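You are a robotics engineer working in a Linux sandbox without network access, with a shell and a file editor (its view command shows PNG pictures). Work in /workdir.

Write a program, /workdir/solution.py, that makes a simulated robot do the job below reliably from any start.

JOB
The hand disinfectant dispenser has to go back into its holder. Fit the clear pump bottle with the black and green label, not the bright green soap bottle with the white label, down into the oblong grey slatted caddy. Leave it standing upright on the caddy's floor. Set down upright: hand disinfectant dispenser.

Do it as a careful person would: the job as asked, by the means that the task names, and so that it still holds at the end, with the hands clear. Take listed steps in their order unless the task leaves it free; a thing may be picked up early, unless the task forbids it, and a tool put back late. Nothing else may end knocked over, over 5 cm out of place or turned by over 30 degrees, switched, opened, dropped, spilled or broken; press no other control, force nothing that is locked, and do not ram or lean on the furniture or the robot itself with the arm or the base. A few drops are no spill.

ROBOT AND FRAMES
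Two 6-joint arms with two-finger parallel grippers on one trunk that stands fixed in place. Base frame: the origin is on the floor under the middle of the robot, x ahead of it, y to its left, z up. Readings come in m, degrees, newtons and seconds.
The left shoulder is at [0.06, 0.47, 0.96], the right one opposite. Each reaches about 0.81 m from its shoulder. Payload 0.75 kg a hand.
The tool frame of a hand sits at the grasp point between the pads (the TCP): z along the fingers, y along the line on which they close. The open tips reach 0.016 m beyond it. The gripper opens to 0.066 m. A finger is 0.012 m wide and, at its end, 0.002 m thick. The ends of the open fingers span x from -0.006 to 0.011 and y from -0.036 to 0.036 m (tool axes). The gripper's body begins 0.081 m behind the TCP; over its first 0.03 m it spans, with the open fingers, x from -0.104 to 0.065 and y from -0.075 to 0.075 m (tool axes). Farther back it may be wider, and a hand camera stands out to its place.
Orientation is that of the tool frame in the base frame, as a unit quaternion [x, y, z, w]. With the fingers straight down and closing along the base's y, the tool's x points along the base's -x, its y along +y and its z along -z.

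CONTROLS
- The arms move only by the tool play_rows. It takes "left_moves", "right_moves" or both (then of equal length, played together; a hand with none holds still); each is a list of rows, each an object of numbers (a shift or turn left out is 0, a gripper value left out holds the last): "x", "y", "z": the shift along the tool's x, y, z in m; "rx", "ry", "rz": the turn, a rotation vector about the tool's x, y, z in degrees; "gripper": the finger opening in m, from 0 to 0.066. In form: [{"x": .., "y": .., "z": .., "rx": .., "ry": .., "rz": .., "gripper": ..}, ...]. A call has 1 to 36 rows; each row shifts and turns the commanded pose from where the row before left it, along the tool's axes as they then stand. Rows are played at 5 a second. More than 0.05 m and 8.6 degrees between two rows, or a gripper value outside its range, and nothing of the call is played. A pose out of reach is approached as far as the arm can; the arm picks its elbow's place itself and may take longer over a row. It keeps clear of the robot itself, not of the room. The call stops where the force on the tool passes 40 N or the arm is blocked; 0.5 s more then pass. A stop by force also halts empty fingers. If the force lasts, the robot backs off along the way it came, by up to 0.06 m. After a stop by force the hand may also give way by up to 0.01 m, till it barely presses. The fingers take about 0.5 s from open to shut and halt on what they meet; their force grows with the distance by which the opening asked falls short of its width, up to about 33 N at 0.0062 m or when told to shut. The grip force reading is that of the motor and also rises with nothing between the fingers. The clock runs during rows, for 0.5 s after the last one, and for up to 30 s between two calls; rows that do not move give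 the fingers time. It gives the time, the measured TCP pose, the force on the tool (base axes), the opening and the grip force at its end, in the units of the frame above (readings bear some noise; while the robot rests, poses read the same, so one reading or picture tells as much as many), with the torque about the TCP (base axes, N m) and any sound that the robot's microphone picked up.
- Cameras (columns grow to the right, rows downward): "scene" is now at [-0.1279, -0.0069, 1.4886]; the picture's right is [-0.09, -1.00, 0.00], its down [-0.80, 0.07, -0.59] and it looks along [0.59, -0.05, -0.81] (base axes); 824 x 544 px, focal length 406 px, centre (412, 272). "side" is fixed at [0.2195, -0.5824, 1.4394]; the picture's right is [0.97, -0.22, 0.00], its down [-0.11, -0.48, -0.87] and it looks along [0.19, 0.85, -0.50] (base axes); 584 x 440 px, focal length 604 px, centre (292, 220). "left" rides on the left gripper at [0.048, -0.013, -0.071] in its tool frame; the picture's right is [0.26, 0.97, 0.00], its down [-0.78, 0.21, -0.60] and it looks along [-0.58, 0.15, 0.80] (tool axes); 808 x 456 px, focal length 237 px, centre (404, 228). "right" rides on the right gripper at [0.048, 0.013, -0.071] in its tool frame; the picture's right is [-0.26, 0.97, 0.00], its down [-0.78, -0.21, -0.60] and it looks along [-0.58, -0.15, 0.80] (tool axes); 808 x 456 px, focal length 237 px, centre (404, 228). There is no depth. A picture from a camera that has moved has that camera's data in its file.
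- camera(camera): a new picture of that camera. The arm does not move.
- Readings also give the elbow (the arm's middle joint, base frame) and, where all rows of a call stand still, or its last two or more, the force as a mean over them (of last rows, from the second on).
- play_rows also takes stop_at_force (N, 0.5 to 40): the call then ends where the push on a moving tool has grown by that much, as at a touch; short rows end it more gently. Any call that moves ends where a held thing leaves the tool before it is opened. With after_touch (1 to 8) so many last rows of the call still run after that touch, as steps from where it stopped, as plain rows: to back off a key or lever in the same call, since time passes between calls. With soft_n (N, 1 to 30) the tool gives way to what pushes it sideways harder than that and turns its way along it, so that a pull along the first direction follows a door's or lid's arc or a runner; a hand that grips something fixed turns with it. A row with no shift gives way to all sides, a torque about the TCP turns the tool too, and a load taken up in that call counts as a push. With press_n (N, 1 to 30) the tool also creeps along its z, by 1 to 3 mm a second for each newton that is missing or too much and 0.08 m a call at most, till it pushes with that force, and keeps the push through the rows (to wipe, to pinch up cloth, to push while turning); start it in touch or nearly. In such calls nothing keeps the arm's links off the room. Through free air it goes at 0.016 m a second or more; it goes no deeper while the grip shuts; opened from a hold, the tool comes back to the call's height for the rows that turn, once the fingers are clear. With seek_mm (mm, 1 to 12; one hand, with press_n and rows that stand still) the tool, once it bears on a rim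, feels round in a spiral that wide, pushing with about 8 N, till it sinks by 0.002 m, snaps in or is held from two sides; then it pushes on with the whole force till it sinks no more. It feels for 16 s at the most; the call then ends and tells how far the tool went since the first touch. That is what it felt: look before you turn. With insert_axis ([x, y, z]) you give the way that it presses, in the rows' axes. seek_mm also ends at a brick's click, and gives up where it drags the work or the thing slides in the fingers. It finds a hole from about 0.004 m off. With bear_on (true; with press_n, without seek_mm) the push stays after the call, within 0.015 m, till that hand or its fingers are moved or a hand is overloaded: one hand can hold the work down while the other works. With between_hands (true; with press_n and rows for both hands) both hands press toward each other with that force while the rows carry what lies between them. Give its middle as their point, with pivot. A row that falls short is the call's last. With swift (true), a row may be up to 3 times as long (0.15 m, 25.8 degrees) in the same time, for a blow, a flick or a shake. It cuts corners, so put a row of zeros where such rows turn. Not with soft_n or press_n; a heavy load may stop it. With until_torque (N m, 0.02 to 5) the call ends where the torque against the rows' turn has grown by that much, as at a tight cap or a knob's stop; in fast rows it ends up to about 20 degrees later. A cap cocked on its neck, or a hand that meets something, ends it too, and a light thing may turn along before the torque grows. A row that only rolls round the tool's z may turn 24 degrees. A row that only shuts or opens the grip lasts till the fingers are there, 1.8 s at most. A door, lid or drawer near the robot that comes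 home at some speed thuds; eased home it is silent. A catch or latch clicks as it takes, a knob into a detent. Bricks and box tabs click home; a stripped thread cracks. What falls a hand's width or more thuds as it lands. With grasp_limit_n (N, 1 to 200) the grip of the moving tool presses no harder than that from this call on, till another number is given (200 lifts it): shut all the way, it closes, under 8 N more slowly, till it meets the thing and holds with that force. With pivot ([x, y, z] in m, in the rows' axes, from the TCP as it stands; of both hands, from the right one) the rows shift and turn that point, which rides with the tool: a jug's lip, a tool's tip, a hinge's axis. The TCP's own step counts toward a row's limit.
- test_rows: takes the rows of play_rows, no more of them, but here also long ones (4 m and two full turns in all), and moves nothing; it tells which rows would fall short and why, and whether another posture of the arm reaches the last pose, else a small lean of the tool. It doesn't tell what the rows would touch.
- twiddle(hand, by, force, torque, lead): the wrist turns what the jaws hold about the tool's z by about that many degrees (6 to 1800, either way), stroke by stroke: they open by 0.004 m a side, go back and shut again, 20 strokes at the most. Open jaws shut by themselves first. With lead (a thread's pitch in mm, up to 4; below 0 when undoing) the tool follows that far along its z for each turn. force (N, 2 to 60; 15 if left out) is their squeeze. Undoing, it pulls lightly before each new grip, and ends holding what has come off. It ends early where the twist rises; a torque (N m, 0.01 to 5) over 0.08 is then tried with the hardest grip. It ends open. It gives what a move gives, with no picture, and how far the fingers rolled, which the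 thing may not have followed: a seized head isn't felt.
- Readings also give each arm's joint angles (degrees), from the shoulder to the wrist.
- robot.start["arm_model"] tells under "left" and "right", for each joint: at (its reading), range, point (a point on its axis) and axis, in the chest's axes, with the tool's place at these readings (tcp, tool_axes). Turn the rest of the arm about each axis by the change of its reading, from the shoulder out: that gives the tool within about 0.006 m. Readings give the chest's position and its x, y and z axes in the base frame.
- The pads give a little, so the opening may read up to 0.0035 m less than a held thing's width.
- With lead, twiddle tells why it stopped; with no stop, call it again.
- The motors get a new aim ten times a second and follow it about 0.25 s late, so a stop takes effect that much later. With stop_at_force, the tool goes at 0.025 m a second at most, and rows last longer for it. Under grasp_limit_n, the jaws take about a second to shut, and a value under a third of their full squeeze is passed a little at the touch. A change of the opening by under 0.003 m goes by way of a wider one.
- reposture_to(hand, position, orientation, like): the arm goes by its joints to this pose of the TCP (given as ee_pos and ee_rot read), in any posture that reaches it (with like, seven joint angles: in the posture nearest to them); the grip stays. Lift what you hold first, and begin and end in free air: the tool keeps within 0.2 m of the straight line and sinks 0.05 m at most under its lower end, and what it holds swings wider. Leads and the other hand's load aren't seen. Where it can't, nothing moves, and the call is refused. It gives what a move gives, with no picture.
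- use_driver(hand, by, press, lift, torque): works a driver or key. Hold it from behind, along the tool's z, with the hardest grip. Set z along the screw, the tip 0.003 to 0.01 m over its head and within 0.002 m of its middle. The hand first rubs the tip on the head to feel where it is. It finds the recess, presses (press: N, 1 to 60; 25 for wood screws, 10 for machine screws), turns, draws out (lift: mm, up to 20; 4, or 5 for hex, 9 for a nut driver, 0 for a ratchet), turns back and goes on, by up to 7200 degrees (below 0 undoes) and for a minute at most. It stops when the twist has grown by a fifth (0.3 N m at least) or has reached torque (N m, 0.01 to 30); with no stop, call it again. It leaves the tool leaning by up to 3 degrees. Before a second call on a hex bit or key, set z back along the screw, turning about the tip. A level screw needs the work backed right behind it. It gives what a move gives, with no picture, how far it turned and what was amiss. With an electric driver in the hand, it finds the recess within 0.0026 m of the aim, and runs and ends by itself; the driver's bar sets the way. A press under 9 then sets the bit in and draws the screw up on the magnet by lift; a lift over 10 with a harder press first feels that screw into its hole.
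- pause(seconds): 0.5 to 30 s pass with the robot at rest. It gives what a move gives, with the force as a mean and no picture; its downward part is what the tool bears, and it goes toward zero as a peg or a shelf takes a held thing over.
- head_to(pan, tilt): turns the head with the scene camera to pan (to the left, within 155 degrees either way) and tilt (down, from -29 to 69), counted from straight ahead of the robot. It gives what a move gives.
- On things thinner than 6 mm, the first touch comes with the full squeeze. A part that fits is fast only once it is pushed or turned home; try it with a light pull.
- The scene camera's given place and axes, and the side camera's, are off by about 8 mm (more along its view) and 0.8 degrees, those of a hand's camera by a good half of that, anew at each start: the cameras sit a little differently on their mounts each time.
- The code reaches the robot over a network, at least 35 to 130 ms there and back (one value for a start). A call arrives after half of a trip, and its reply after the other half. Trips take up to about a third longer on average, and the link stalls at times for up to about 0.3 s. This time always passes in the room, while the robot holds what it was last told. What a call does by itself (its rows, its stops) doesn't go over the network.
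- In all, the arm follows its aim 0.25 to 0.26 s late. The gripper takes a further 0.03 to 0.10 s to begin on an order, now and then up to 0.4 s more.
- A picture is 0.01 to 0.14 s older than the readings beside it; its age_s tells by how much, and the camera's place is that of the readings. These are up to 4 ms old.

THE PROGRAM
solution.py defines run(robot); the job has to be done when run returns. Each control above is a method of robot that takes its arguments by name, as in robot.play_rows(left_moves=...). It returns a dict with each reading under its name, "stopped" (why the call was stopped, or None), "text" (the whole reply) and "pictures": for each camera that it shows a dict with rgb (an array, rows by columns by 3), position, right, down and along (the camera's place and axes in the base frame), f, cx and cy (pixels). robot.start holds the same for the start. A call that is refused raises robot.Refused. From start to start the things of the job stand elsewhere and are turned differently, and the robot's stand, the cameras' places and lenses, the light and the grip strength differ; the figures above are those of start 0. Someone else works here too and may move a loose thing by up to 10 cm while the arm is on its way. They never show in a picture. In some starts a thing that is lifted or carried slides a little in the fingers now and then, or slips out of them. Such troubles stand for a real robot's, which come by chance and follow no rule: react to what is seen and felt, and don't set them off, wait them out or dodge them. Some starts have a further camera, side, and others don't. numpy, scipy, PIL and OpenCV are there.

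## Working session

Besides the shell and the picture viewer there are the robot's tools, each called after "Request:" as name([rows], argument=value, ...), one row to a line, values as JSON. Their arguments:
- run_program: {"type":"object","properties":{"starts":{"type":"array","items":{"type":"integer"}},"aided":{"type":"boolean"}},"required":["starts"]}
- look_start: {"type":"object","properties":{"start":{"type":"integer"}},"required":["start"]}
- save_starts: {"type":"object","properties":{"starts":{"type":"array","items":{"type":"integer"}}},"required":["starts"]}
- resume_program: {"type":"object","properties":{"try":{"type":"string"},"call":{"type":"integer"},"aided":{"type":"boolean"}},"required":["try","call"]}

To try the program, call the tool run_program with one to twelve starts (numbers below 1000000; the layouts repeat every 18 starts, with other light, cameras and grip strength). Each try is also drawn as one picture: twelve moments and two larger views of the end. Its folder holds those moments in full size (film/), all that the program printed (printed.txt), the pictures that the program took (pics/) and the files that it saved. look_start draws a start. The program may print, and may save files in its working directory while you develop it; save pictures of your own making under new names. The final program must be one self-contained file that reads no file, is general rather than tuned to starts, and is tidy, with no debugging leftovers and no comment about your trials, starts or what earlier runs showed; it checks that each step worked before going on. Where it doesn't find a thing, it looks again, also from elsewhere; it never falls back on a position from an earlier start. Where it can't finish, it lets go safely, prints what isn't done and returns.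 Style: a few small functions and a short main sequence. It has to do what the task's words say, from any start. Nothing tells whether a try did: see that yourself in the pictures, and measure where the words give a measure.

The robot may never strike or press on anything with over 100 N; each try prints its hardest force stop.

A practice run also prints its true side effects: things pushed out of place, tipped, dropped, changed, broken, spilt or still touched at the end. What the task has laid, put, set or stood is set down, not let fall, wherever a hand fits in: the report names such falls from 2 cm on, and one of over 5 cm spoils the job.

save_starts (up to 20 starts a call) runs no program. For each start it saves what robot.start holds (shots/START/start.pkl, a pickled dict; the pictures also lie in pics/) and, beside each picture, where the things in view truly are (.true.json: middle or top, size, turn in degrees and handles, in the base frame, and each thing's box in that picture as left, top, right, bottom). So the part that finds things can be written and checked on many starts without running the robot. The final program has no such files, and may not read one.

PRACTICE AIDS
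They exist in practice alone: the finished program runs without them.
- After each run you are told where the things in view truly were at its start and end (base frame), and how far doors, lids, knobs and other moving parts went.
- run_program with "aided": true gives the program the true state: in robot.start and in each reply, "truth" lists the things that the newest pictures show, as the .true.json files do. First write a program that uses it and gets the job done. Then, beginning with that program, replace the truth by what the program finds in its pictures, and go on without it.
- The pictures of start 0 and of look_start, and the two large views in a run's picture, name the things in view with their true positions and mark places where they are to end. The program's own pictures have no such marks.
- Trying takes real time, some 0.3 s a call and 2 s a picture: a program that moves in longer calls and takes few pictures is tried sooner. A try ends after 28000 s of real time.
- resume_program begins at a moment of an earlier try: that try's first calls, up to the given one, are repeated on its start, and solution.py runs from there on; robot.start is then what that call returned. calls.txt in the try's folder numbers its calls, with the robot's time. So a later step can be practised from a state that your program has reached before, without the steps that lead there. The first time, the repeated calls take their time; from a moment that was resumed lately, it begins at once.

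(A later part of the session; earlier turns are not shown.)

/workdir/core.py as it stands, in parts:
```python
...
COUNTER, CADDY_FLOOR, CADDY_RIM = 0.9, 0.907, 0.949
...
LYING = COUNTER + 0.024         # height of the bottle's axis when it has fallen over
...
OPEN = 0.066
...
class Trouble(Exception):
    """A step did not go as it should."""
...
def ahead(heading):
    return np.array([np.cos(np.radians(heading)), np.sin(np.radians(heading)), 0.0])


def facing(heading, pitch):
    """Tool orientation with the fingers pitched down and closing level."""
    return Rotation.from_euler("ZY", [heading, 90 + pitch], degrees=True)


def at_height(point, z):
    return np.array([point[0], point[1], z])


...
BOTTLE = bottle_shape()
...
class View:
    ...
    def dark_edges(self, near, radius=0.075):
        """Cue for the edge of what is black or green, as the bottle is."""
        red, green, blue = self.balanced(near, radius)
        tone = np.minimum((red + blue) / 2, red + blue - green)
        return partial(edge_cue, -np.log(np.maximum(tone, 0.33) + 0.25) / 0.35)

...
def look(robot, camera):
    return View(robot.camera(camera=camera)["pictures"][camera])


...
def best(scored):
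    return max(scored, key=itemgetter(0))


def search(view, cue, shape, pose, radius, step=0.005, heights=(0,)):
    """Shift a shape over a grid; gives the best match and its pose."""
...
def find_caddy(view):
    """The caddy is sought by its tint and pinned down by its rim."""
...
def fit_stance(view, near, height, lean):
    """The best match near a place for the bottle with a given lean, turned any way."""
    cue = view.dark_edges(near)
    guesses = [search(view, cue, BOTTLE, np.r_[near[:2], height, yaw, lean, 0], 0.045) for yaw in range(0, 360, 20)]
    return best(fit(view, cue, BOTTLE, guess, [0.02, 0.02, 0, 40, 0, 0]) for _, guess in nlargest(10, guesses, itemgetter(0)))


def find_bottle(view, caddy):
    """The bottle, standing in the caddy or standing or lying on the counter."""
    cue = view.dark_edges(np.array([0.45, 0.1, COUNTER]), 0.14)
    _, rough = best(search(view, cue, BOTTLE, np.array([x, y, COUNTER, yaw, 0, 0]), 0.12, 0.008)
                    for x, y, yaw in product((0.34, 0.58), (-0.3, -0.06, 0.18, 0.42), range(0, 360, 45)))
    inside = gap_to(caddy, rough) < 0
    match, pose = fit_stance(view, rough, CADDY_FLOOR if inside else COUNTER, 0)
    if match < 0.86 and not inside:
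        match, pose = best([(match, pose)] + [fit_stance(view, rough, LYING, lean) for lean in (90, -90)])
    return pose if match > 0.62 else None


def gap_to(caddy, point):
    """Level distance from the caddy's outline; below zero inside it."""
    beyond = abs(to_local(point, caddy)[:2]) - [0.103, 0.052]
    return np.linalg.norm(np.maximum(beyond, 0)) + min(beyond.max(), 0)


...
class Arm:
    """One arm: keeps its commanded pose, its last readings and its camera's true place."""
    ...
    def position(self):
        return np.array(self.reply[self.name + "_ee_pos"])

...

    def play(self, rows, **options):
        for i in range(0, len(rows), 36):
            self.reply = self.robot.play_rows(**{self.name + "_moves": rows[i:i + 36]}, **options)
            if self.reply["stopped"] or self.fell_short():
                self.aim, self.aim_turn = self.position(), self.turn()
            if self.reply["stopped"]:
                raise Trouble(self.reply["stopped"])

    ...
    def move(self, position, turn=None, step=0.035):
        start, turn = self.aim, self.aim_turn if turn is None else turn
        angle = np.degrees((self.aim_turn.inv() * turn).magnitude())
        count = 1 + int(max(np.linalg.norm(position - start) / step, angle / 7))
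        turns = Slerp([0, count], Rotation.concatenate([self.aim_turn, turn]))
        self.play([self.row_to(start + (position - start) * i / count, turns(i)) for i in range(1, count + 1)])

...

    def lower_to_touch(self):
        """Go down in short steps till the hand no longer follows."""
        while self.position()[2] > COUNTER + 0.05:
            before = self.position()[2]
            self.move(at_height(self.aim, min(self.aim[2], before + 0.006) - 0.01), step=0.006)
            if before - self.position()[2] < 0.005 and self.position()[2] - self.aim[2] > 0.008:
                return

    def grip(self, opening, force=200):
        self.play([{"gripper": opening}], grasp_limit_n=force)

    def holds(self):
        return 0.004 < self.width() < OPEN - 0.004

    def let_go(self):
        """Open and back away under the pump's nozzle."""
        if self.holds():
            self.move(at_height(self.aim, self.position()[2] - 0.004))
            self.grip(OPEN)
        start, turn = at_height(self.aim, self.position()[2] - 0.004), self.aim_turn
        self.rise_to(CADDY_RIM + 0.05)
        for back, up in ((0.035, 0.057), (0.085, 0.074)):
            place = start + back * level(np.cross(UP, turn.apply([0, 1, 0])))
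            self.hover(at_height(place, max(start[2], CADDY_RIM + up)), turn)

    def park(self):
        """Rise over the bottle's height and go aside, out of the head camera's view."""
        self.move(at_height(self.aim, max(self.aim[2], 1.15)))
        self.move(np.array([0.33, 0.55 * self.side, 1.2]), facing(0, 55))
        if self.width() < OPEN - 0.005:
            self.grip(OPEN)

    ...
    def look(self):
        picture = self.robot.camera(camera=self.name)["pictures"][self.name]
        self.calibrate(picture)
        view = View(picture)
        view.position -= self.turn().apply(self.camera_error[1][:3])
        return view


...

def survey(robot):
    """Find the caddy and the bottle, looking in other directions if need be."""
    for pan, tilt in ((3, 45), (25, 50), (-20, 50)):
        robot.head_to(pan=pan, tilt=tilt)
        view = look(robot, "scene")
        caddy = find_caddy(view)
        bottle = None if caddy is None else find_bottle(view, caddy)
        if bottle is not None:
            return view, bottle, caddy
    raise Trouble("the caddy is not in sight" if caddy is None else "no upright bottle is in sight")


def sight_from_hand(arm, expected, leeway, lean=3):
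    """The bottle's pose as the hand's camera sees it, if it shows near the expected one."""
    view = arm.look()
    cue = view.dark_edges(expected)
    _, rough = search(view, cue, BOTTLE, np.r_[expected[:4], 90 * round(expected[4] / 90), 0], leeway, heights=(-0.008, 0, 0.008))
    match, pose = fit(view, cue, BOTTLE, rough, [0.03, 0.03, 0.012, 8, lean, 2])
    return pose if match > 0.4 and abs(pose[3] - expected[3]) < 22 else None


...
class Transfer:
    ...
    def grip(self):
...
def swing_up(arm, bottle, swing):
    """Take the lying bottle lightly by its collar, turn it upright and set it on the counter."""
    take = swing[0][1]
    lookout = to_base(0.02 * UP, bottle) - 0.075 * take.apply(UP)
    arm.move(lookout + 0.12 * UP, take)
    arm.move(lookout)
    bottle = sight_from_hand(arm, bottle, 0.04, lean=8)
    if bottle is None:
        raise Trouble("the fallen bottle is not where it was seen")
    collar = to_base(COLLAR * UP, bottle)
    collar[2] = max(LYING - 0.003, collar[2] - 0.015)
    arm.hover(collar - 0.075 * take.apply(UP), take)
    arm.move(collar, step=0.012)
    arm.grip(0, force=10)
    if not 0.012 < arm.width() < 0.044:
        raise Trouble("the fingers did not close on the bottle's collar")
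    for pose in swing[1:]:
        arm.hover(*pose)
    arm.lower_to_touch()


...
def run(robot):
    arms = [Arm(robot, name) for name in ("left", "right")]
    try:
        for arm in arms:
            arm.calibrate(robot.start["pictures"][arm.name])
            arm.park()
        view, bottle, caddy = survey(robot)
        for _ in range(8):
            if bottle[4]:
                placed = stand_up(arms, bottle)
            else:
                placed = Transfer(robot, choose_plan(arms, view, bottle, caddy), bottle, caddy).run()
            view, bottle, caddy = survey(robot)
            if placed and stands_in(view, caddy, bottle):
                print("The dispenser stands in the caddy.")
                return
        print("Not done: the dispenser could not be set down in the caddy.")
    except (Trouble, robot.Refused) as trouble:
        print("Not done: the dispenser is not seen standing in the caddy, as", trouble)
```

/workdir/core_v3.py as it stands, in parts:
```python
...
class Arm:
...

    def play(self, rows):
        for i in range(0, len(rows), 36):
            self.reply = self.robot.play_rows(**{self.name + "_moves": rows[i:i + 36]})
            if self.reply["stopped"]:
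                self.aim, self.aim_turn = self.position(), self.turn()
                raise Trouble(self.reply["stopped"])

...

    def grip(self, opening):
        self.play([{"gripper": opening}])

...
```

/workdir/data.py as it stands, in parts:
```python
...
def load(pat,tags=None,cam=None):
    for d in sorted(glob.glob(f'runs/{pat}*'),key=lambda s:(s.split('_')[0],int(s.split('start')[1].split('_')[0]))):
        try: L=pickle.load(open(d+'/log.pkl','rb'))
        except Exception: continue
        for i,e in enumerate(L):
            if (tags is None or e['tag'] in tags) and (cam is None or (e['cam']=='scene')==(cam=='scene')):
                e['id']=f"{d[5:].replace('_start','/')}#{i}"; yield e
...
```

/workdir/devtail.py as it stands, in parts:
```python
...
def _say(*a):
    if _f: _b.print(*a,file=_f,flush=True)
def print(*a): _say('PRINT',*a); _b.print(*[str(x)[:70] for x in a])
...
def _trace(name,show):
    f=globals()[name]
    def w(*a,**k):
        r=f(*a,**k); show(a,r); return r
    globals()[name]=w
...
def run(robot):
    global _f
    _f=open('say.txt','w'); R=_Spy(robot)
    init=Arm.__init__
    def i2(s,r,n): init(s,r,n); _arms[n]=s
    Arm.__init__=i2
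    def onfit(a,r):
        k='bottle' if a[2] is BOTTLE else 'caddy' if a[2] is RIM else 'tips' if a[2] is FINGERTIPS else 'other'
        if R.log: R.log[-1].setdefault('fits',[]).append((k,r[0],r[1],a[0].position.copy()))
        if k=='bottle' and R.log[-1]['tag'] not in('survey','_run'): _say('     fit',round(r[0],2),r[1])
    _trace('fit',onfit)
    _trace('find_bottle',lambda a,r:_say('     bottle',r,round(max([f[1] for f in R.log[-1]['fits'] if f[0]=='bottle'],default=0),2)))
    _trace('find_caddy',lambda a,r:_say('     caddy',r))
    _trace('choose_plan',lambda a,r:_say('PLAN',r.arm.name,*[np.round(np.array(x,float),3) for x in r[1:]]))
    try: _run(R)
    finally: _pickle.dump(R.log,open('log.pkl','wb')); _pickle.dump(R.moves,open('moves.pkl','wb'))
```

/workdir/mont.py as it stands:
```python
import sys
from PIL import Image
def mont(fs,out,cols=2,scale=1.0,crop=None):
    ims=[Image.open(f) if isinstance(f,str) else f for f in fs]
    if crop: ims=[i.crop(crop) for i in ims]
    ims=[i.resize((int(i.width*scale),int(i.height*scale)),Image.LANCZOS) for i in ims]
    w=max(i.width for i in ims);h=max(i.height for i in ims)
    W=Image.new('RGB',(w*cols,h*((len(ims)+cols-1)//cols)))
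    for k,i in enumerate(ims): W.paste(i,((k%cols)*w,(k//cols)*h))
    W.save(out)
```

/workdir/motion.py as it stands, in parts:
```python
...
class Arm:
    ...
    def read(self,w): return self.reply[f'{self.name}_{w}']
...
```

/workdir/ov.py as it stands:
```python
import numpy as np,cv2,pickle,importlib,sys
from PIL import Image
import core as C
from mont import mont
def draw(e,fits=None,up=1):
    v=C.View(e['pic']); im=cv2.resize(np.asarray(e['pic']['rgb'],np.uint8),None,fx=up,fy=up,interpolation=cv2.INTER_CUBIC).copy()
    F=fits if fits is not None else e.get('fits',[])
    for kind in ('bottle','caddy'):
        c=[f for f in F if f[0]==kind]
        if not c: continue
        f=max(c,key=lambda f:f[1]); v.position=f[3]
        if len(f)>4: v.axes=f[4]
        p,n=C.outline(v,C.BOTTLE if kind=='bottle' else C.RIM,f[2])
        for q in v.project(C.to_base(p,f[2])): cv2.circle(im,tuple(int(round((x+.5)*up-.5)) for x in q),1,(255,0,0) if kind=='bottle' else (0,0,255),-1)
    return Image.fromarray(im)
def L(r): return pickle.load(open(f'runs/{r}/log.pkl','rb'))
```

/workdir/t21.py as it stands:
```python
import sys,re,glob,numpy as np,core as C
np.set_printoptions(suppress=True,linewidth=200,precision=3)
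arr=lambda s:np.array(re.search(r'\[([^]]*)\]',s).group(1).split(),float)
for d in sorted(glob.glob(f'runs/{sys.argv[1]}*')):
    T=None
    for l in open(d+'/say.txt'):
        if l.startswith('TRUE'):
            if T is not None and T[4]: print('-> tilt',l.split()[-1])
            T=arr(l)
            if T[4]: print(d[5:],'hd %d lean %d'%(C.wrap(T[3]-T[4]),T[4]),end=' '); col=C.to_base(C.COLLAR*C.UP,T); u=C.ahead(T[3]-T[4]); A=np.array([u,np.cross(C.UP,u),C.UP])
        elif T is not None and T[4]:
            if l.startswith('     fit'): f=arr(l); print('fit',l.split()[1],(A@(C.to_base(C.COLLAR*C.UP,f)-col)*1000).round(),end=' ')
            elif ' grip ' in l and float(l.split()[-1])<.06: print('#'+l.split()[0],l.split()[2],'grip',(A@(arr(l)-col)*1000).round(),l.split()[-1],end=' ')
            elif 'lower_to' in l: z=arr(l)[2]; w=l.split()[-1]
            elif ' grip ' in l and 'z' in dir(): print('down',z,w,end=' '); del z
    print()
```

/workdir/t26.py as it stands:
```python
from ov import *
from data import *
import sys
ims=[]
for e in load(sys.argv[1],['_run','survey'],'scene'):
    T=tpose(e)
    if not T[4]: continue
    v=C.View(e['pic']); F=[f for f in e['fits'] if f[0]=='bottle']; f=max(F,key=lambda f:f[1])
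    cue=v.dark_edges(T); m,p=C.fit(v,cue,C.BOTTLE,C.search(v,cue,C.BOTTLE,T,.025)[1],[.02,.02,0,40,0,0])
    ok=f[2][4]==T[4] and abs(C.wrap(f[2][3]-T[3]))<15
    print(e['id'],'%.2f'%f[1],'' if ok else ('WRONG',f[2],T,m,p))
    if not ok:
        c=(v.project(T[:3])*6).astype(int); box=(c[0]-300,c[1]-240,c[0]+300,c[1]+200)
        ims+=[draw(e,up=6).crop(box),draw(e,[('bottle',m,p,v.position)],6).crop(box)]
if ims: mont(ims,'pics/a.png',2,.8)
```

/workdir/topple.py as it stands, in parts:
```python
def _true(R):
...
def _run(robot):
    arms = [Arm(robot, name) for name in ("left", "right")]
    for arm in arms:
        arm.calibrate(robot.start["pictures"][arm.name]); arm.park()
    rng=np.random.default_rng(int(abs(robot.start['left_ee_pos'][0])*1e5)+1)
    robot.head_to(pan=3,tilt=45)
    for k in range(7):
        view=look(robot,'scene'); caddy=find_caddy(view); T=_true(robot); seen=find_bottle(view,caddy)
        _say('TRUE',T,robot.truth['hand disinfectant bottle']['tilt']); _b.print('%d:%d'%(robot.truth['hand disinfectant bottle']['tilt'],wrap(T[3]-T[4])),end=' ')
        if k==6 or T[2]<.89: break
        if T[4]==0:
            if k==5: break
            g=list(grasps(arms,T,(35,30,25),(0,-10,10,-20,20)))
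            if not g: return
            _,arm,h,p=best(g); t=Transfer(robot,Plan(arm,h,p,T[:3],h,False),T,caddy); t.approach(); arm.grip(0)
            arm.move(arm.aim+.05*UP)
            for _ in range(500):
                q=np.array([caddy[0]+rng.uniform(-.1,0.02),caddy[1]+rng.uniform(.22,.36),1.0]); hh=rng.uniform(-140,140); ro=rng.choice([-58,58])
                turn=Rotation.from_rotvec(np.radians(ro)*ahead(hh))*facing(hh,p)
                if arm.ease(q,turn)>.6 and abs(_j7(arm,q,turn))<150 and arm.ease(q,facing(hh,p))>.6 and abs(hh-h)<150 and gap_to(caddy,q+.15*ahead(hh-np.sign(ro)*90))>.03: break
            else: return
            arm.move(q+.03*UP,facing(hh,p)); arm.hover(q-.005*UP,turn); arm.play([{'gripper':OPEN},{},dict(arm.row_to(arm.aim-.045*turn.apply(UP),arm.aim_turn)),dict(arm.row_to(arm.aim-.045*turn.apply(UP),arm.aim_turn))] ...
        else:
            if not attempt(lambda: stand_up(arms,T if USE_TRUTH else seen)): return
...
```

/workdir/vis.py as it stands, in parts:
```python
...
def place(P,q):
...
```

Request:
run_program(starts=[200,202,204,205,207,209], aided=true)

```text
start 200: the program ran to its end; ended at 145 s after 69 calls; force stops 0; side effects: hand rub tipped; picture: runs/024_start200/film.png
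truly, at the start (base frame, m): hand disinfectant bottle middle [0.451, 0.117, 0.974], turned 38.0 degrees; sink caddy top [0.46, -0.08, 0.907], turned -90.0 degrees; disinfectant pump middle [0.448, 0.109, 1.065], slid to -0.0 (shut 0.0, open 0.009); sink caddy middle [0.46, -0.08, 0.926], turned -90.0 degrees; drip tray middle [0.46, -0.08, 0.908], turned -90.0 degrees; steel wool tuft middle [0.458, -0.144, 0.915], turned -90.0 degrees; dish brush middle [0.54, 0.42, 0.92], turned -90.0 degrees; store cupboard drawer middle [0.55, -0.092, 0.777], slid to 0.0 (shut 0.0, open 0.595); dish cloth middle [0.711, 0.119, 0.914], its own corners [[0.672, 0.15, 0.901], [0.628, 0.075, 0.902], [0.794, 0.048, 0.901], [0.803, 0.218, 0.904]], 29% lying open
truly, at the end (base frame, m): hand disinfectant bottle middle [0.431, 0.198, 0.924], turned 1.0 degrees; sink caddy top [0.46, -0.08, 0.907], turned -90.0 degrees; sink plug middle [0.36, -0.6, 0.913], turned -90.0 degrees; dish brush middle [0.54, 0.42, 0.92], turned -90.0 degrees; disinfectant pump middle [0.421, 0.289, 0.928], slid to -0.0 (shut 0.0, open 0.009); mug middle [0.61, 0.63, 0.947], turned -120.0 degrees; teaspoon middle [0.57, 0.79, 0.907], turned -80.0 degrees
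truly, parts that move: disinfectant pump slides from 0 (shut) to 9 (open) mm: -0 at the start, -0 to -0 on the way, -0 at the end; store cupboard drawer slides from 0 (shut) to 595 (open) mm: 0 at the start, 0 to 0 on the way, 0 at the end; pan cupboard drawer slides from 0 (shut) to 595 (open) mm: 0 at the start, 0 to 0 on the way, 0 at the end; soap dispenser pump slides from 0 (shut) to 13 (open) mm: -0 at the start, -0 to -0 on the way, -0 at the end
0:38 90:91 Trouble: the fallen bottle is not where it was seen
90:91 Trouble: the fallen bottle is not where it was seen
90:91 Trouble: the fallen bottle is not where it was seen
90:91 Trouble: the fallen bottle is not where it was seen
90:91 Trouble: the fingers did not close on the bottle's collar
90:91

start 202: the program ran to its end; ended at 170 s after 104 calls; force stops 0; side effects: hand rub tipped; picture: runs/024_start202/film.png
truly, at the start (base frame, m): hand disinfectant bottle middle [0.37, 0.233, 0.974], turned -14.0 degrees; sink caddy top [0.46, -0.03, 0.907], turned -90.0 degrees; disinfectant pump middle [0.362, 0.23, 1.065], slid to -0.0 (shut 0.0, open 0.009); sink plug middle [0.36, -0.55, 0.913], turned -90.0 degrees; sink caddy middle [0.46, -0.03, 0.926], turned -90.0 degrees; drip tray middle [0.46, -0.03, 0.908], turned -90.0 degrees; steel wool tuft middle [0.458, -0.094, 0.915], turned -90.0 degrees; dish brush middle [0.54, 0.47, 0.92], turned -90.0 degrees; rubber glove middle [0.657, -0.315, 0.924]
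truly, at the end (base frame, m): hand disinfectant bottle middle [0.419, 0.298, 0.924], turned -44.0 degrees; sink caddy top [0.46, -0.03, 0.907], turned -90.0 degrees; sink plug middle [0.36, -0.55, 0.913], turned -90.0 degrees; disinfectant pump middle [0.477, 0.368, 0.928], slid to -0.0 (shut 0.0, open 0.009); dish brush middle [0.54, 0.47, 0.92], turned -90.0 degrees; mug middle [0.61, 0.68, 0.947], turned -120.0 degrees; sink plug middle [0.36, -0.85, 0.913], turned -90.0 degrees
truly, parts that move: disinfectant pump slides from 0 (shut) to 9 (open) mm: -0 at the start, -0 to -0 on the way, -0 at the end; store cupboard drawer slides from 0 (shut) to 595 (open) mm: 0 at the start, 0 to 0 on the way, 0 at the end; pan cupboard drawer slides from 0 (shut) to 595 (open) mm: 0 at the start, 0 to 0 on the way, 0 at the end
0:-14 90:96 0:-55 89:-125 0:-7 90:45 Trouble: stopped in row 6 (left hand): the held thing left the tool; the comman
90:45

start 204: the program ran to its end; ended at 156 s after 105 calls; force stops 0; side effects: none; picture: runs/024_start204/film.png
truly, at the start (base frame, m): hand disinfectant bottle middle [0.29, 0.157, 0.974], turned -70.0 degrees; sink caddy top [0.46, -0.08, 0.907], turned -90.0 degrees; disinfectant pump middle [0.283, 0.162, 1.065], slid to -0.0 (shut 0.0, open 0.009); sink caddy middle [0.46, -0.08, 0.926], turned -90.0 degrees; steel wool tuft middle [0.458, -0.144, 0.915], turned -90.0 degrees; drip tray middle [0.46, -0.08, 0.908], turned -90.0 degrees; dish brush middle [0.54, 0.42, 0.92], turned -90.0 degrees; store cupboard drawer middle [0.55, -0.092, 0.777], slid to 0.0 (shut 0.0, open 0.595); dish cloth middle [0.711, 0.119, 0.914], its own corners [[0.672, 0.15, 0.901], [0.628, 0.075, 0.902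], [0.794, 0.048, 0.901], [0.803, 0.218, 0.904]], 29% lying open
truly, at the end (base frame, m): hand disinfectant bottle middle [0.454, 0.225, 0.974], turned -120.0 degrees; sink caddy top [0.46, -0.08, 0.907], turned -90.0 degrees; sink plug middle [0.36, -0.6, 0.913], turned -90.0 degrees; disinfectant pump middle [0.453, 0.233, 1.065], slid to -0.0 (shut 0.0, open 0.009); dish brush middle [0.54, 0.42, 0.92], turned -90.0 degrees; mug middle [0.61, 0.63, 0.947], turned -120.0 degrees; teaspoon middle [0.57, 0.79, 0.907], turned -80.0 degrees
truly, parts that move: disinfectant pump slides from 0 (shut) to 9 (open) mm: -0 at the start, -0 to -0 on the way, -0 at the end; store cupboard drawer slides from 0 (shut) to 595 (open) mm: 0 at the start, 0 to 0 on the way, 0 at the end; pan cupboard drawer slides from 0 (shut) to 595 (open) mm: 0 at the start, 0 to 0 on the way, 0 at the end
0:-70 0:-61 0:-36 90:106 0:-71 90:119 0:-120

start 205: the program ran to its end; ended at 156 s after 98 calls; force stops 0; side effects: hand rub was dropped, not set down; hand disinfectant bottle was let fall 7 cm into its place; picture: runs/024_start205/film.png
truly, at the start (base frame, m): hand disinfectant bottle middle [0.508, 0.291, 0.974], turned 30.0 degrees; sink caddy top [0.51, -0.03, 0.907], turned -90.0 degrees; steel wool tuft middle [0.508, -0.094, 0.915], turned -90.0 degrees; sink caddy middle [0.51, -0.03, 0.926], turned -90.0 degrees; drip tray middle [0.51, -0.03, 0.908], turned -90.0 degrees; disinfectant pump middle [0.504, 0.283, 1.065], slid to -0.0 (shut 0.0, open 0.009); teaspoon middle [0.62, 0.84, 0.907], turned -80.0 degrees
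truly, at the end (base frame, m): hand disinfectant bottle middle [0.419, 0.218, 0.974], turned -112.0 degrees; sink caddy top [0.51, -0.03, 0.907], turned -90.0 degrees; sink plug middle [0.41, -0.55, 0.913], turned -90.0 degrees; disinfectant pump middle [0.417, 0.227, 1.065], slid to -0.0 (shut 0.0, open 0.009); dish brush middle [0.59, 0.47, 0.92], turned -90.0 degrees; sink plug middle [0.41, -0.85, 0.913], turned -90.0 degrees
truly, parts that move: disinfectant pump slides from 0 (shut) to 9 (open) mm: -0 at the start, -0 to -0 on the way, -0 at the end; store cupboard drawer slides from 0 (shut) to 595 (open) mm: 0 at the start, 0 to 0 on the way, 0 at the end; pan cupboard drawer slides from 0 (shut) to 595 (open) mm: 0 at the start, 0 to 0 on the way, 0 at the end
0:30 90:-148 0:-13 90:66 90:-175 0:-112

start 207: the program ran to its end; ended at 170 s after 112 calls; force stops 0; side effects: none; picture: runs/024_start207/film.png
truly, at the start (base frame, m): hand disinfectant bottle middle [0.365, 0.072, 0.974], turned -172.0 degrees; sink caddy top [0.46, -0.13, 0.907], turned -90.0 degrees; disinfectant pump middle [0.371, 0.078, 1.065], slid to -0.0 (shut 0.0, open 0.009); sink caddy middle [0.46, -0.13, 0.926], turned -90.0 degrees; drip tray middle [0.46, -0.13, 0.908], turned -90.0 degrees; steel wool tuft middle [0.458, -0.194, 0.915], turned -90.0 degrees; dish brush middle [0.54, 0.37, 0.92], turned -90.0 degrees; store cupboard drawer middle [0.55, -0.142, 0.777], slid to 0.0 (shut 0.0, open 0.595)
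truly, at the end (base frame, m): hand disinfectant bottle middle [0.335, 0.152, 0.974], turned 94.0 degrees; sink caddy top [0.46, -0.13, 0.907], turned -90.0 degrees; sink plug middle [0.36, -0.65, 0.913], turned -90.0 degrees; mug middle [0.61, 0.58, 0.947], turned -120.0 degrees; dish brush middle [0.54, 0.37, 0.92], turned -90.0 degrees; teaspoon middle [0.57, 0.74, 0.907], turned -80.0 degrees; disinfectant pump middle [0.34, 0.145, 1.065], slid to -0.0 (shut 0.0, open 0.009)
truly, parts that move: disinfectant pump slides from 0 (shut) to 9 (open) mm: -0 at the start, -0 to -0 on the way, -0 at the end; store cupboard drawer slides from 0 (shut) to 595 (open) mm: 0 at the start, 0 to 0 on the way, 0 at the end; pan cupboard drawer slides from 0 (shut) to 595 (open) mm: 0 at the start, 0 to 0 on the way, 0 at the end
0:-172 90:-164 0:163 0:131 89:32 Trouble: the fingers did not close on the bottle's collar
89:-1 0:94

start 209: the program ran to its end; ended at 146 s after 93 calls; force stops 0; side effects: none; picture: runs/024_start209/film.png
truly, at the start (base frame, m): hand disinfectant bottle middle [0.361, 0.139, 0.974], turned -122.0 degrees; sink caddy top [0.51, -0.13, 0.907], turned -90.0 degrees; disinfectant pump middle [0.36, 0.148, 1.065], slid to -0.0 (shut 0.0, open 0.009); steel wool tuft middle [0.508, -0.194, 0.915], turned -90.0 degrees; sink caddy middle [0.51, -0.13, 0.926], turned -90.0 degrees; drip tray middle [0.51, -0.13, 0.908], turned -90.0 degrees; dish brush middle [0.59, 0.37, 0.92], turned -90.0 degrees; store cupboard drawer middle [0.6, -0.142, 0.777], slid to 0.0 (shut 0.0, open 0.595)
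truly, at the end (base frame, m): hand disinfectant bottle middle [0.384, 0.137, 0.974], turned -30.0 degrees; sink caddy top [0.51, -0.13, 0.907], turned -90.0 degrees; sink plug middle [0.41, -0.65, 0.913], turned -90.0 degrees; mug middle [0.66, 0.58, 0.947], turned -120.0 degrees; dish brush middle [0.592, 0.37, 0.92], turned -90.0 degrees; disinfectant pump middle [0.376, 0.136, 1.065], slid to -0.0 (shut 0.0, open 0.009); teaspoon middle [0.62, 0.74, 0.907], turned -80.0 degrees
truly, parts that move: disinfectant pump slides from 0 (shut) to 9 (open) mm: -0 at the start, -0 to -0 on the way, -0 at the end; store cupboard drawer slides from 0 (shut) to 595 (open) mm: 0 at the start, 0 to 0 on the way, 0 at the end; pan cupboard drawer slides from 0 (shut) to 595 (open) mm: 0 at the start, 0 to 0 on the way, 0 at the end; dial turns from 0 (shut) to 355 (open) degrees: 0 at the start, 0 to 0 on the way, 0 at the end
0:-122 90:68 0:-85 0:22 90:-122 0:-30
```

```bash
cd /workdir && python t21.py 024 | grep . | cut -c10-; python t26.py 024 | grep WRONG | cut -c1-250;  f(){ awk -v a=$2 -v b=$3 '($1+0>=a&&$1+0<=b)' runs/024_start$1/say.txt | sed 's/  */ /g' | cut -c1-100; echo; }; f 202 93 99; python - <<'E'
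from ov import *
l=L('024_start200')
ims=[draw(e).crop((200,0,600,330)) for e in l if e['tag']=='sight_from_hand' and e['truth']['hand disinfectant bottle']['tilt']>80]
mont([ims[0],ims[-1]],'pics/b.png',2,1)
E
```

```text
200 hd 91 lean -90 fit 0.39 [-107.  103.  -16.] -> tilt 90
200 hd 91 lean -90 fit 0.38 [-99. 103.   2.] -> tilt 90
200 hd 91 lean -90 fit 0.4 [-107.  103.  -18.] -> tilt 90
200 hd 91 lean -90 fit 0.37 [-96. 102.   6.] -> tilt 90
200 hd 91 lean -90 fit 0.4 [-107.  103.  -20.] #61 l grip [-106.  102.    9.] 0.0 -> tilt 90
200 hd 91 lean -90 
202 hd 96 lean -90 fit 0.74 [ 2. -1.  0.] #27 l grip [ 2. -1.  9.] 0.035 down 1.042 0.0339 -> tilt 0
202 hd -125 lean 90 fit 0.94 [-2. -4. -0.] #61 l grip [-2. -5.  8.] 0.0336 down 1.034 0.0333 -> tilt 0
202 hd 45 lean -90 fit 0.86 [ 3. -0.  0.] #96 l grip [4. 2. 7.] 0.0343 -> tilt 90
202 hd 45 lean -90 
204 hd 106 lean -90 fit 0.74 [-4.  0. -5.] #57 l grip [-5.  2.  8.] 0.0343 down 1.028 0.0342 -> tilt 0
204 hd 119 lean -90 fit 0.81 [-4.  1. -5.] #93 l grip [-5.  2.  7.] 0.0342 down 1.049 0.034 -> tilt 0
205 hd -148 lean 90 fit 0.9 [ 1. -2. -1.] #27 l grip [-2. -3. -9.] 0.0311 down 1.045 0.0304 -> tilt 0
205 hd 66 lean -90 fit 0.71 [-1.  7. -6.] #62 l grip [ 2.  6. -4.] 0.0313 down 1.031 0.0304 -> tilt 90
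205 hd -175 lean 90 fit 0.86 [-166.   -1.  -19.] #83 l grip [-166.    1.   -7.] 0.0301 down 1.038 0.0304 -> tilt 0
207 hd -164 lean -90 fit 0.64 [-18. -16. -17.] #29 l grip [-17. -14.   2.] 0.0345 down 1.024 0.0331 -> tilt 0
207 hd 32 lean 90 fit 0.79 [-15.  25.   0.] #85 l grip [-14.  25.  10.] 0.0 -> tilt 89
207 hd -1 lean 90 fit 0.92 [8. 1. 2.] #99 l grip [ 8.  3. -9.] 0.0302 down 1.055 0.0302 -> tilt 0
209 hd 68 lean -90 fit 0.76 [ 2.  6. -4.] #27 l grip [-0.  5.  1.] 0.0327 down 1.03 0.0315 -> tilt 0
209 hd -122 lean 90 fit 0.83 [-0.  0. -2.] #79 l grip [-0. -1. -9.] 0.0304 down 1.046 0.0304 -> tilt 0
024/200#4 0.70 ('WRONG', array([  0.474,   0.183,   0.924,  98.521, -90.   ,   0.   ]), array([  0.432,   0.124,   0.924,   1.157, -90.   ,   0.   ]), np.float32(0.6940774), array([  0.445,   0.149,   0.924,   4.674, -90.   ,   0.   ]))
024/200#6 0.70 ('WRONG', array([  0.474,   0.184,   0.924,  98.938, -90.   ,   0.   ]), array([  0.432,   0.124,   0.924,   1.157, -90.   ,   0.   ]), np.float32(0.6937547), array([  0.445,   0.149,   0.924,   4.63 , -90.   ,   0.   ]))
024/200#8 0.71 ('WRONG', array([  0.475,   0.183,   0.924,  98.509, -90.   ,   0.   ]), array([  0.432,   0.124,   0.924,   1.157, -90.   ,   0.   ]), np.float32(0.6906189), array([  0.445,   0.149,   0.924,   4.286, -90.   ,   0.   ]))
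024/200#10 0.71 ('WRONG', array([  0.475,   0.183,   0.924,  98.177, -90.   ,   0.   ]), array([  0.432,   0.124,   0.924,   1.157, -90.   ,   0.   ]), np.float32(0.7035275), array([  0.445,   0.149,   0.924,   4.488, -90.   ,   0.   ]))
024/200#12 0.71 ('WRONG', array([  0.474,   0.183,   0.924,  97.685, -90.   ,   0.   ]), array([  0.432,   0.124,   0.924,   1.157, -90.   ,   0.   ]), np.float32(0.6882566), array([  0.445,   0.149,   0.924,   4.233, -90.   ,   0.   ]))
024/200#14 0.72 ('WRONG', array([  0.475,   0.183,   0.924,  97.703, -90.   ,   0.   ]), array([  0.432,   0.124,   0.924,   1.157, -90.   ,   0.   ]), np.float32(0.69249773), array([  0.445,   0.149,   0.924,   4.404, -90.   ,   0.   ]))
024/205#12 0.91 ('WRONG', array([  0.396,   0.235,   0.924, 262.044, -90.   ,   0.   ]), array([  0.507,   0.226,   0.924, -85.135,  90.   ,   0.   ]), np.float32(0.538818), array([  0.492,   0.224,   0.924, -88.476,  90.   ,   0.   ]))
93 PIC 17 left sight_from_hand true [0.428, 0.302, 0.924] -44.0 90 caddy [0.46, -0.03] -90.0
94 153.2s l swing_up [0.48 0.362 0.99 ] err [-5. 0. 8.] F [-19. 3. -6.] w 0.0661
95 155.1s l swing_up [0.471 0.35 0.934] err [-0. 3. 13.] F [3. 0. 6.] w 0.0661
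96 158.1s l grip [0.471 0.349 0.931] err [-1. 2. 10.] F [-1. 0. 4.] w 0.0343
97 160.5s l swing_up [0.444 0.316 1.008] err [ 0. 3. -1.] F [-1. 0. -1.] w 0.0161
98 161.4s l let_go [0.445 0.317 1.008] err [1. 0. 4.] F [ 6. -2. 5.] w 0.0007
99 163.4s l grip [0.445 0.317 1.008] err [1. 0. 4.] F [-2. -1. -1.] w 0.0661
```

View /workdir/pics/b.png

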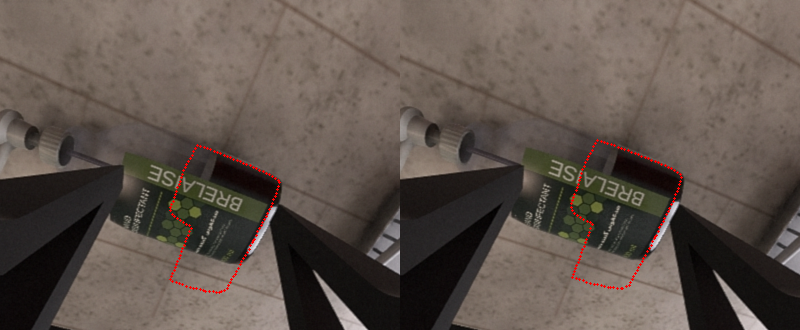

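```bash
cd /workdir && f(){ awk -v a=$2 -v b=$3 '($1+0>=a&&$1+0<=b)' runs/024_start$1/say.txt | sed 's/  */ /g' | cut -c1-100; echo; }; f 205 62 78; f 205 83 97; python - <<'E'
import pickle,numpy as np
M=pickle.load(open('runs/024_start205/moves.pkl','rb'))
for m in M:
    if m[1]=='swing_up' and m[8]<.04: print(np.round(m[6]).astype(int),end='')
E
```

```text
62 104.8s l grip [0.474 0.352 0.92 ] err [ 2. 2. -1.] F [-11. 2. -0.] w 0.0313
63 106.7s l swing_up [0.451 0.332 0.988] err [ -1. 3. -21.] F [ 2. -0. -10.] w 0.0308
64 108.0s l swing_up [0.445 0.303 1.02 ] err [ 3. 0. -17.] F [ 14. -10. 0.] w 0.0308
65 109.4s l swing_up [0.435 0.277 1.04 ] err [ 2. -0. -12.] F [ 7. -6. -0.] w 0.0304
66 111.3s l swing_up [0.423 0.252 1.056] err [-1. 1. -6.] F [-1. 5. 1.] w 0.0304
67 112.3s l lower_to_touch [0.423 0.253 1.047] err [-1. 1. -4.] F [-1. -1. 4.] w 0.0304
68 113.3s l lower_to_touch [0.423 0.253 1.038] err [-0. 1. -4.] F [ 0. -2. 4.] w 0.0304
69 114.3s l lower_to_touch [0.424 0.254 1.031] err [ 0. 2. -1.] F [-0. -2. 7.] w 0.0304
70 115.3s l lower_to_touch [0.426 0.255 1.031] err [2. 3. 9.] F [-1. -1. 15.] w 0.0304
71 116.1s l let_go [0.426 0.255 1.031] err [2. 3. 4.] F [ 1. 1. 10.] w 0.0304
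72 117.1s l grip [0.424 0.255 1.024] err [ 0. 3. -3.] F [-0. 2. 3.] w 0.0661
73 118.0s l let_go [0.397 0.237 1.02 ] err [ 3. 3. -3.] F [1. 4. 5.] w 0.0661
74 119.2s l let_go [0.352 0.213 1.019] err [ 1. 4. -7.] F [-3. 13. -0.] w 0.0661
75 120.6s l park [0.35 0.204 1.126] err [ -0. -5. -24.] F [ 3. -2. -10.] w 0.0661
76 123.2s l park [0.328 0.544 1.198] err [-2. -6. -2.] F [ -6. -2. -12.] w 0.0661
77 PIC 12 scene _run true [0.478, 0.224, 0.924] -97.0 90 caddy [0.51, -0.03] -90.0
78 128.3s l swing_up [0.417 0.234 1.111] err [ 1. 1. -8.] F [-14. 10. -11.] w 0.0661

83 137.3s l grip [0.539 0.228 0.917] err [ 0. -2. -4.] F [ 3. -4. 8.] w 0.0301
84 139.1s l swing_up [0.504 0.223 0.985] err [ 2. 2. -24.] F [ 17. -11. 2.] w 0.0304
85 140.5s l swing_up [0.478 0.225 1.018] err [ 3. 1. -22.] F [ 12. -10. 0.] w 0.0301
86 141.9s l swing_up [0.452 0.228 1.04 ] err [ 3. -1. -19.] F [ 12. -10. -3.] w 0.0301
87 143.5s l swing_up [0.424 0.232 1.059] err [ 3. -0. -15.] F [ 7. -7. -2.] w 0.0301
88 144.9s l lower_to_touch [0.422 0.233 1.051] err [ 1. 1. -4.] F [ 2. -0. 6.] w 0.0301
89 145.9s l lower_to_touch [0.422 0.233 1.041] err [ 1. 1. -4.] F [ 1. -0. 6.] w 0.0301
90 146.8s l lower_to_touch [0.424 0.233 1.039] err [2. 1. 4.] F [ 2. -0. 11.] w 0.0301
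91 147.8s l lower_to_touch [0.424 0.233 1.038] err [ 3. 1. 12.] F [ 2. 0. 18.] w 0.0304
92 148.6s l let_go [0.424 0.234 1.036] err [3. 2. 3.] F [ 3. -1. 6.] w 0.0302
93 149.5s l grip [0.423 0.234 1.032] err [ 2. 2. -2.] F [ 2. -1. 4.] w 0.0661
94 150.7s l let_go [0.39 0.236 1.033] err [ 3. -1. -14.] F [ 8. -10. -5.] w 0.0661
95 151.9s l let_go [0.341 0.242 1.036] err [ 4. -1. -12.] F [ 7. -12. -5.] w 0.0661
96 153.1s l park [0.339 0.241 1.133] err [ 2. -2. -17.] F [-1. -4. -8.] w 0.0661
97 155.6s l park [0.329 0.547 1.198] err [-1. -3. -2.] F [ -6. -5. -10.] w 0.0661

[ 43   5   0  98   5  75 -97][  28    5    0   97   28   78 -106][  17    7    0   97   48   84 -112][   8   12    0  100   67   90 -114][22  9  0 92 -6 75 85][ 36   6   0  94 -29  74  94][ 48   6   0 100 -51  75 104][ 57   8   0 107 -73  80 112][ 33  19   0  80 -11  64  28][ 39   5   0 102 -32  43  48][ 46  -4   0 119 -77  35  93][  52   -5    0  133 -117   50  132]
```

```bash
cd /workdir && python - <<'E'
s=open('core.py').read()
def rep(a,b):
    global s
    assert s.count(a)==1,(a,s.count(a))
    s=s.replace(a,b)
rep('''    def play(self, rows, **options):''','''    def play(self, rows):''')
rep(''']}, **options)''',''']})''')
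rep('''    def grip(self, opening, force=200):
        self.play([{"gripper": opening}], grasp_limit_n=force)''','''    def grip(self, opening):
        self.play([{"gripper": opening}])''')
rep('''    def lower_to_touch(self):
        """Go down in short steps till the hand no longer follows."""
        while self.position()[2] > COUNTER + 0.05:''','''    def lower_to_touch(self, lowest=COUNTER + 0.05):
        """Go down in short steps till the hand no longer follows, then stop pressing."""
        while self.position()[2] > lowest:''')
rep('''self.position()[2] - self.aim[2] > 0.008:
                return
''','''self.position()[2] - self.aim[2] > 0.008:
                self.move(at_height(self.aim, self.position()[2] - 0.003))
                return
''')
rep('''            self.move(at_height(self.aim, self.position()[2] - 0.004))
            self.grip(OPEN)''','''            self.grip(OPEN)''')
rep('''    collar[2] = max(LYING - 0.003, collar[2] - 0.015)
''','''    collar[2] = max(LYING, collar[2] - 0.012)
''')
rep('''    arm.grip(0, force=10)
''','''    arm.lower_to_touch(collar[2] - 0.002)
    arm.grip(0)
''')
a=s.index('def find_bottle'); b=s.index('def gap_to')
s=s[:a]+'''def find_bottle(view, caddy):
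    """The best match for the upright bottle, on the counter or in the caddy."""
    cue = view.dark_edges(np.array([0.45, 0.1, COUNTER]), 0.14)
    _, rough = best(search(view, cue, BOTTLE, np.array([x, y, COUNTER, yaw, 0, 0]), 0.12, 0.008)
                    for x, y, yaw in product((0.34, 0.58), (-0.3, -0.06, 0.18, 0.42), range(0, 360, 45)))
    return fit_stance(view, rough, CADDY_FLOOR if gap_to(caddy, rough) < 0 else COUNTER, 0)


'''+s[b:]
a=s.index('def survey'); b=s.index('def sight_from_hand')
s=s[:a]+'''def look_closer(arms, near):
    """Tell with the nearer hand's camera whether the bottle stands or lies at a place."""
    arm = min(arms, key=lambda arm: np.linalg.norm(near[:3] - arm.shoulder))
    x, y, _ = near[:3] - arm.shoulder
    heading = np.degrees(np.arctan2(y, x))
    arm.move(at_height(near[:3] - 0.08 * ahead(heading), 1.13), facing(heading, 80))
    view = arm.look()
    arm.park()
    return best(fit_stance(view, near, *stance) for stance in ((near[2], 0), (LYING, 90), (LYING, -90)))


def survey(robot, arms):
    """Find the caddy and the bottle, looking closer and in other directions if need be."""
    for pan, tilt in ((3, 45), (25, 50), (-20, 50)):
        robot.head_to(pan=pan, tilt=tilt)
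        view = look(robot, "scene")
        caddy = find_caddy(view)
        if caddy is not None:
            match, bottle = find_bottle(view, caddy)
            if match < (0.62 if gap_to(caddy, bottle) < 0 else 0.84):
                match, bottle = look_closer(arms, bottle)
            if match > 0.6:
                return view, bottle, caddy
    raise Trouble("the caddy is not in sight" if caddy is None else "the bottle is not in sight")


'''+s[b:]
s=s.replace('= survey(robot)','= survey(robot, arms)')
open('core.py','w').write(s)
s=open('topple.py').read()
rep("view=look(robot,'scene'); caddy=find_caddy(view); T=_true(robot); seen=find_bottle(view,caddy)","view,seen,caddy=survey(robot,arms); T=_true(robot)")
rep("1e5)+1)","1e5)+SEED)")
s+='''SEED=1
_lg=Arm.let_go
def _lg2(s):
    if s.holds(): s.robot.camera(camera=s.name)
    _lg(s)
Arm.let_go=_lg2
'''
open('topple.py','w').write(s)
s=open('devtail.py').read()
rep("not in('survey','_run')","not in('survey','_run','look_closer')")
a=s.index("    _trace('find_bottle'"); b=s.index("    _trace('find_caddy'")
s=s[:a]+"    _trace('find_bottle',lambda a,r:_say('     bottle',r[1],round(r[0],2)))\n    _trace('look_closer',lambda a,r:_say('     closer',r[1],round(r[0],2)))\n"+s[b:]
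open('devtail.py','w').write(s)
s=open('t21.py').read()
rep("            elif 'lower_to' in l","            elif '_lg2' in l: print('held tilt',l.split('caddy')[0].split()[-1],end=' ')\n            elif 'lower_to' in l")
open('t21.py','w').write(s)
E
cat core.py devtail.py topple.py > solution.py; python - <<'E'
from data import *
m=[max(f[1] for f in e['fits'] if f[0]=='bottle' and f[2][4]==0) for e in load('0[012][0-9]',['survey','_run'],'scene') if e['id'][:3]>='006' and any(f[0]=='bottle' for f in e.get('fits',[])) and 'hand disinfectant bottle' in e['truth'] and e['truth']['hand disinfectant bottle']['tilt']==0 and e['truth']['hand disinfectant bottle']['centre'][2]<.977]
print(len(m),np.sort(m)[:20])
E
```

```text
119 [0.721 0.759 0.767 0.768 0.772 0.776 0.784 0.79  0.8   0.802 0.812 0.813 0.816 0.823 0.825 0.826 0.826 0.835 0.836 0.842]
```

Request:
run_program(starts=[200,202,205,207], aided=true)

```text
start 200: the program crashed; ended at 67 s after 41 calls; force stops 0; side effects: hand rub tipped; picture: runs/025_start200/film.png
truly, at the start (base frame, m): hand disinfectant bottle middle [0.451, 0.117, 0.974], turned 38.0 degrees; sink caddy top [0.46, -0.08, 0.907], turned -90.0 degrees; disinfectant pump middle [0.448, 0.109, 1.065], slid to -0.0 (shut 0.0, open 0.009); sink caddy middle [0.46, -0.08, 0.926], turned -90.0 degrees; drip tray middle [0.46, -0.08, 0.908], turned -90.0 degrees; steel wool tuft middle [0.458, -0.144, 0.915], turned -90.0 degrees; dish brush middle [0.54, 0.42, 0.92], turned -90.0 degrees; store cupboard drawer middle [0.55, -0.092, 0.777], slid to 0.0 (shut 0.0, open 0.595); dish cloth middle [0.711, 0.119, 0.914], its own corners [[0.672, 0.15, 0.901], [0.628, 0.075, 0.902], [0.794, 0.048, 0.901], [0.803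, 0.218, 0.904]], 29% lying open
truly, at the end (base frame, m): hand disinfectant bottle middle [0.431, 0.196, 0.924], turned 2.0 degrees; sink caddy top [0.46, -0.08, 0.907], turned -90.0 degrees; sink plug middle [0.36, -0.6, 0.913], turned -90.0 degrees; dish brush middle [0.54, 0.42, 0.92], turned -90.0 degrees; disinfectant pump middle [0.419, 0.287, 0.928], slid to -0.0 (shut 0.0, open 0.009); mug middle [0.61, 0.63, 0.947], turned -120.0 degrees
truly, parts that move: disinfectant pump slides from 0 (shut) to 9 (open) mm: -0 at the start, -0 to -0 on the way, -0 at the end; store cupboard drawer slides from 0 (shut) to 595 (open) mm: 0 at the start, 0 to 0 on the way, 0 at the end
0:38 Traceback (most recent call last):
  File "<frozen runpy>", line 203, in _run_module_as_main
  File "<frozen runpy>", line 88, in _run_code
  File "solution.py", line 757, in run
    try: _run(R)
         ~~~~^^^
  File "solution.py", line 775, in _run
    view,seen,caddy=survey(robot,arms); T=_true(robot)
                    ~~~~~~^^^^^^^^^^^^
  File "solution.py", line 492, in survey
    raise Trouble("the caddy is not in sight" if caddy is None else "the bottle is not in sight")
<run_path>.Trouble: the bottle is not in sight

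start 202: the program crashed; ended at 144 s after 87 calls; force stops 0; side effects: hand rub pump is still touched; picture: runs/025_start202/film.png
truly, at the start (base frame, m): hand disinfectant bottle middle [0.37, 0.233, 0.974], turned -14.0 degrees; sink caddy top [0.46, -0.03, 0.907], turned -90.0 degrees; disinfectant pump middle [0.362, 0.23, 1.065], slid to -0.0 (shut 0.0, open 0.009); sink plug middle [0.36, -0.55, 0.913], turned -90.0 degrees; sink caddy middle [0.46, -0.03, 0.926], turned -90.0 degrees; drip tray middle [0.46, -0.03, 0.908], turned -90.0 degrees; steel wool tuft middle [0.458, -0.094, 0.915], turned -90.0 degrees; dish brush middle [0.54, 0.47, 0.92], turned -90.0 degrees; rubber glove middle [0.657, -0.315, 0.924]
truly, at the end (base frame, m): hand disinfectant bottle middle [0.318, 0.509, 1.113], turned 50.0 degrees; sink caddy top [0.46, -0.03, 0.907], turned -90.0 degrees; disinfectant pump middle [0.319, 0.541, 1.199], slid to -0.0 (shut 0.0, open 0.009); sink plug middle [0.36, -0.55, 0.913], turned -90.0 degrees; dish brush middle [0.54, 0.47, 0.92], turned -90.0 degrees; mug middle [0.61, 0.68, 0.947], turned -120.0 degrees; sink plug middle [0.36, -0.85, 0.913], turned -90.0 degrees
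truly, parts that move: disinfectant pump slides from 0 (shut) to 9 (open) mm: -0 at the start, -0 to 5.2 on the way, -0 at the end; store cupboard drawer slides from 0 (shut) to 595 (open) mm: 0 at the start, 0 to 0 on the way, 0 at the end; pan cupboard drawer slides from 0 (shut) to 595 (open) mm: 0 at the start, 0 to 0 on the way, 0 at the end
0:-14 90:108 0:-101 Traceback (most recent call last):
  File "<frozen runpy>", line 203, in _run_module_as_main
  File "<frozen runpy>", line 88, in _run_code
  File "solution.py", line 757, in run
    try: _run(R)
         ~~~~^^^
  File "solution.py", line 775, in _run
    view,seen,caddy=survey(robot,arms); T=_true(robot)
                    ~~~~~~^^^^^^^^^^^^
  File "solution.py", line 492, in survey
    raise Trouble("the caddy is not in sight" if caddy is None else "the bottle is not in sight")
<run_path>.Trouble: the bottle is not in sight

start 205: the program ran to its end; ended at 68 s after 44 calls; force stops 0; side effects: hand rub pump is still touched; picture: runs/025_start205/film.png
truly, at the start (base frame, m): hand disinfectant bottle middle [0.508, 0.291, 0.974], turned 30.0 degrees; sink caddy top [0.51, -0.03, 0.907], turned -90.0 degrees; steel wool tuft middle [0.508, -0.094, 0.915], turned -90.0 degrees; sink caddy middle [0.51, -0.03, 0.926], turned -90.0 degrees; drip tray middle [0.51, -0.03, 0.908], turned -90.0 degrees; disinfectant pump middle [0.504, 0.283, 1.065], slid to -0.0 (shut 0.0, open 0.009); teaspoon middle [0.62, 0.84, 0.907], turned -80.0 degrees
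truly, at the end (base frame, m): hand disinfectant bottle middle [0.31, 0.507, 1.114], turned 45.0 degrees; sink caddy top [0.51, -0.03, 0.907], turned -90.0 degrees; disinfectant pump middle [0.314, 0.544, 1.198], slid to -0.0 (shut 0.0, open 0.009); sink plug middle [0.41, -0.55, 0.913], turned -90.0 degrees; dish brush middle [0.59, 0.47, 0.92], turned -90.0 degrees; sink plug middle [0.41, -0.85, 0.913], turned -90.0 degrees
truly, parts that move: disinfectant pump slides from 0 (shut) to 9 (open) mm: -0 at the start, -0 to -0 on the way, -0 at the end; store cupboard drawer slides from 0 (shut) to 595 (open) mm: 0 at the start, 0 to 0 on the way, 0 at the end; pan cupboard drawer slides from 0 (shut) to 595 (open) mm: 0 at the start, 0 to 0 on the way, 0 at the end; tap spout turns from 0 (shut) to 62 (open) degrees: 0 at the start, 0 to 0 on the way, 0 at the end
0:30 29:84 Trouble: no arm reaches the fallen bottle

start 207: the program ran to its end; ended at 171 s after 121 calls; force stops 0; side effects: none; picture: runs/025_start207/film.png
truly, at the start (base frame, m): hand disinfectant bottle middle [0.365, 0.072, 0.974], turned -172.0 degrees; sink caddy top [0.46, -0.13, 0.907], turned -90.0 degrees; disinfectant pump middle [0.371, 0.078, 1.065], slid to -0.0 (shut 0.0, open 0.009); sink caddy middle [0.46, -0.13, 0.926], turned -90.0 degrees; drip tray middle [0.46, -0.13, 0.908], turned -90.0 degrees; steel wool tuft middle [0.458, -0.194, 0.915], turned -90.0 degrees; dish brush middle [0.54, 0.37, 0.92], turned -90.0 degrees; store cupboard drawer middle [0.55, -0.142, 0.777], slid to 0.0 (shut 0.0, open 0.595)
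truly, at the end (base frame, m): hand disinfectant bottle middle [0.421, 0.127, 0.974], turned 110.0 degrees; sink caddy top [0.46, -0.13, 0.907], turned -90.0 degrees; sink plug middle [0.36, -0.65, 0.913], turned -90.0 degrees; mug middle [0.61, 0.58, 0.947], turned -120.0 degrees; dish brush middle [0.54, 0.37, 0.92], turned -90.0 degrees; teaspoon middle [0.57, 0.74, 0.907], turned -80.0 degrees
truly, parts that move: disinfectant pump slides from 0 (shut) to 9 (open) mm: -0 at the start, -0 to -0 on the way, -0 at the end; store cupboard drawer slides from 0 (shut) to 595 (open) mm: 0 at the start, 0 to 0 on the way, 0 at the end; pan cupboard drawer slides from 0 (shut) to 595 (open) mm: 0 at the start, 0 to 0 on the way, 0 at the end
0:-172 90:-122 0:161 0:132 89:40 0:110
```

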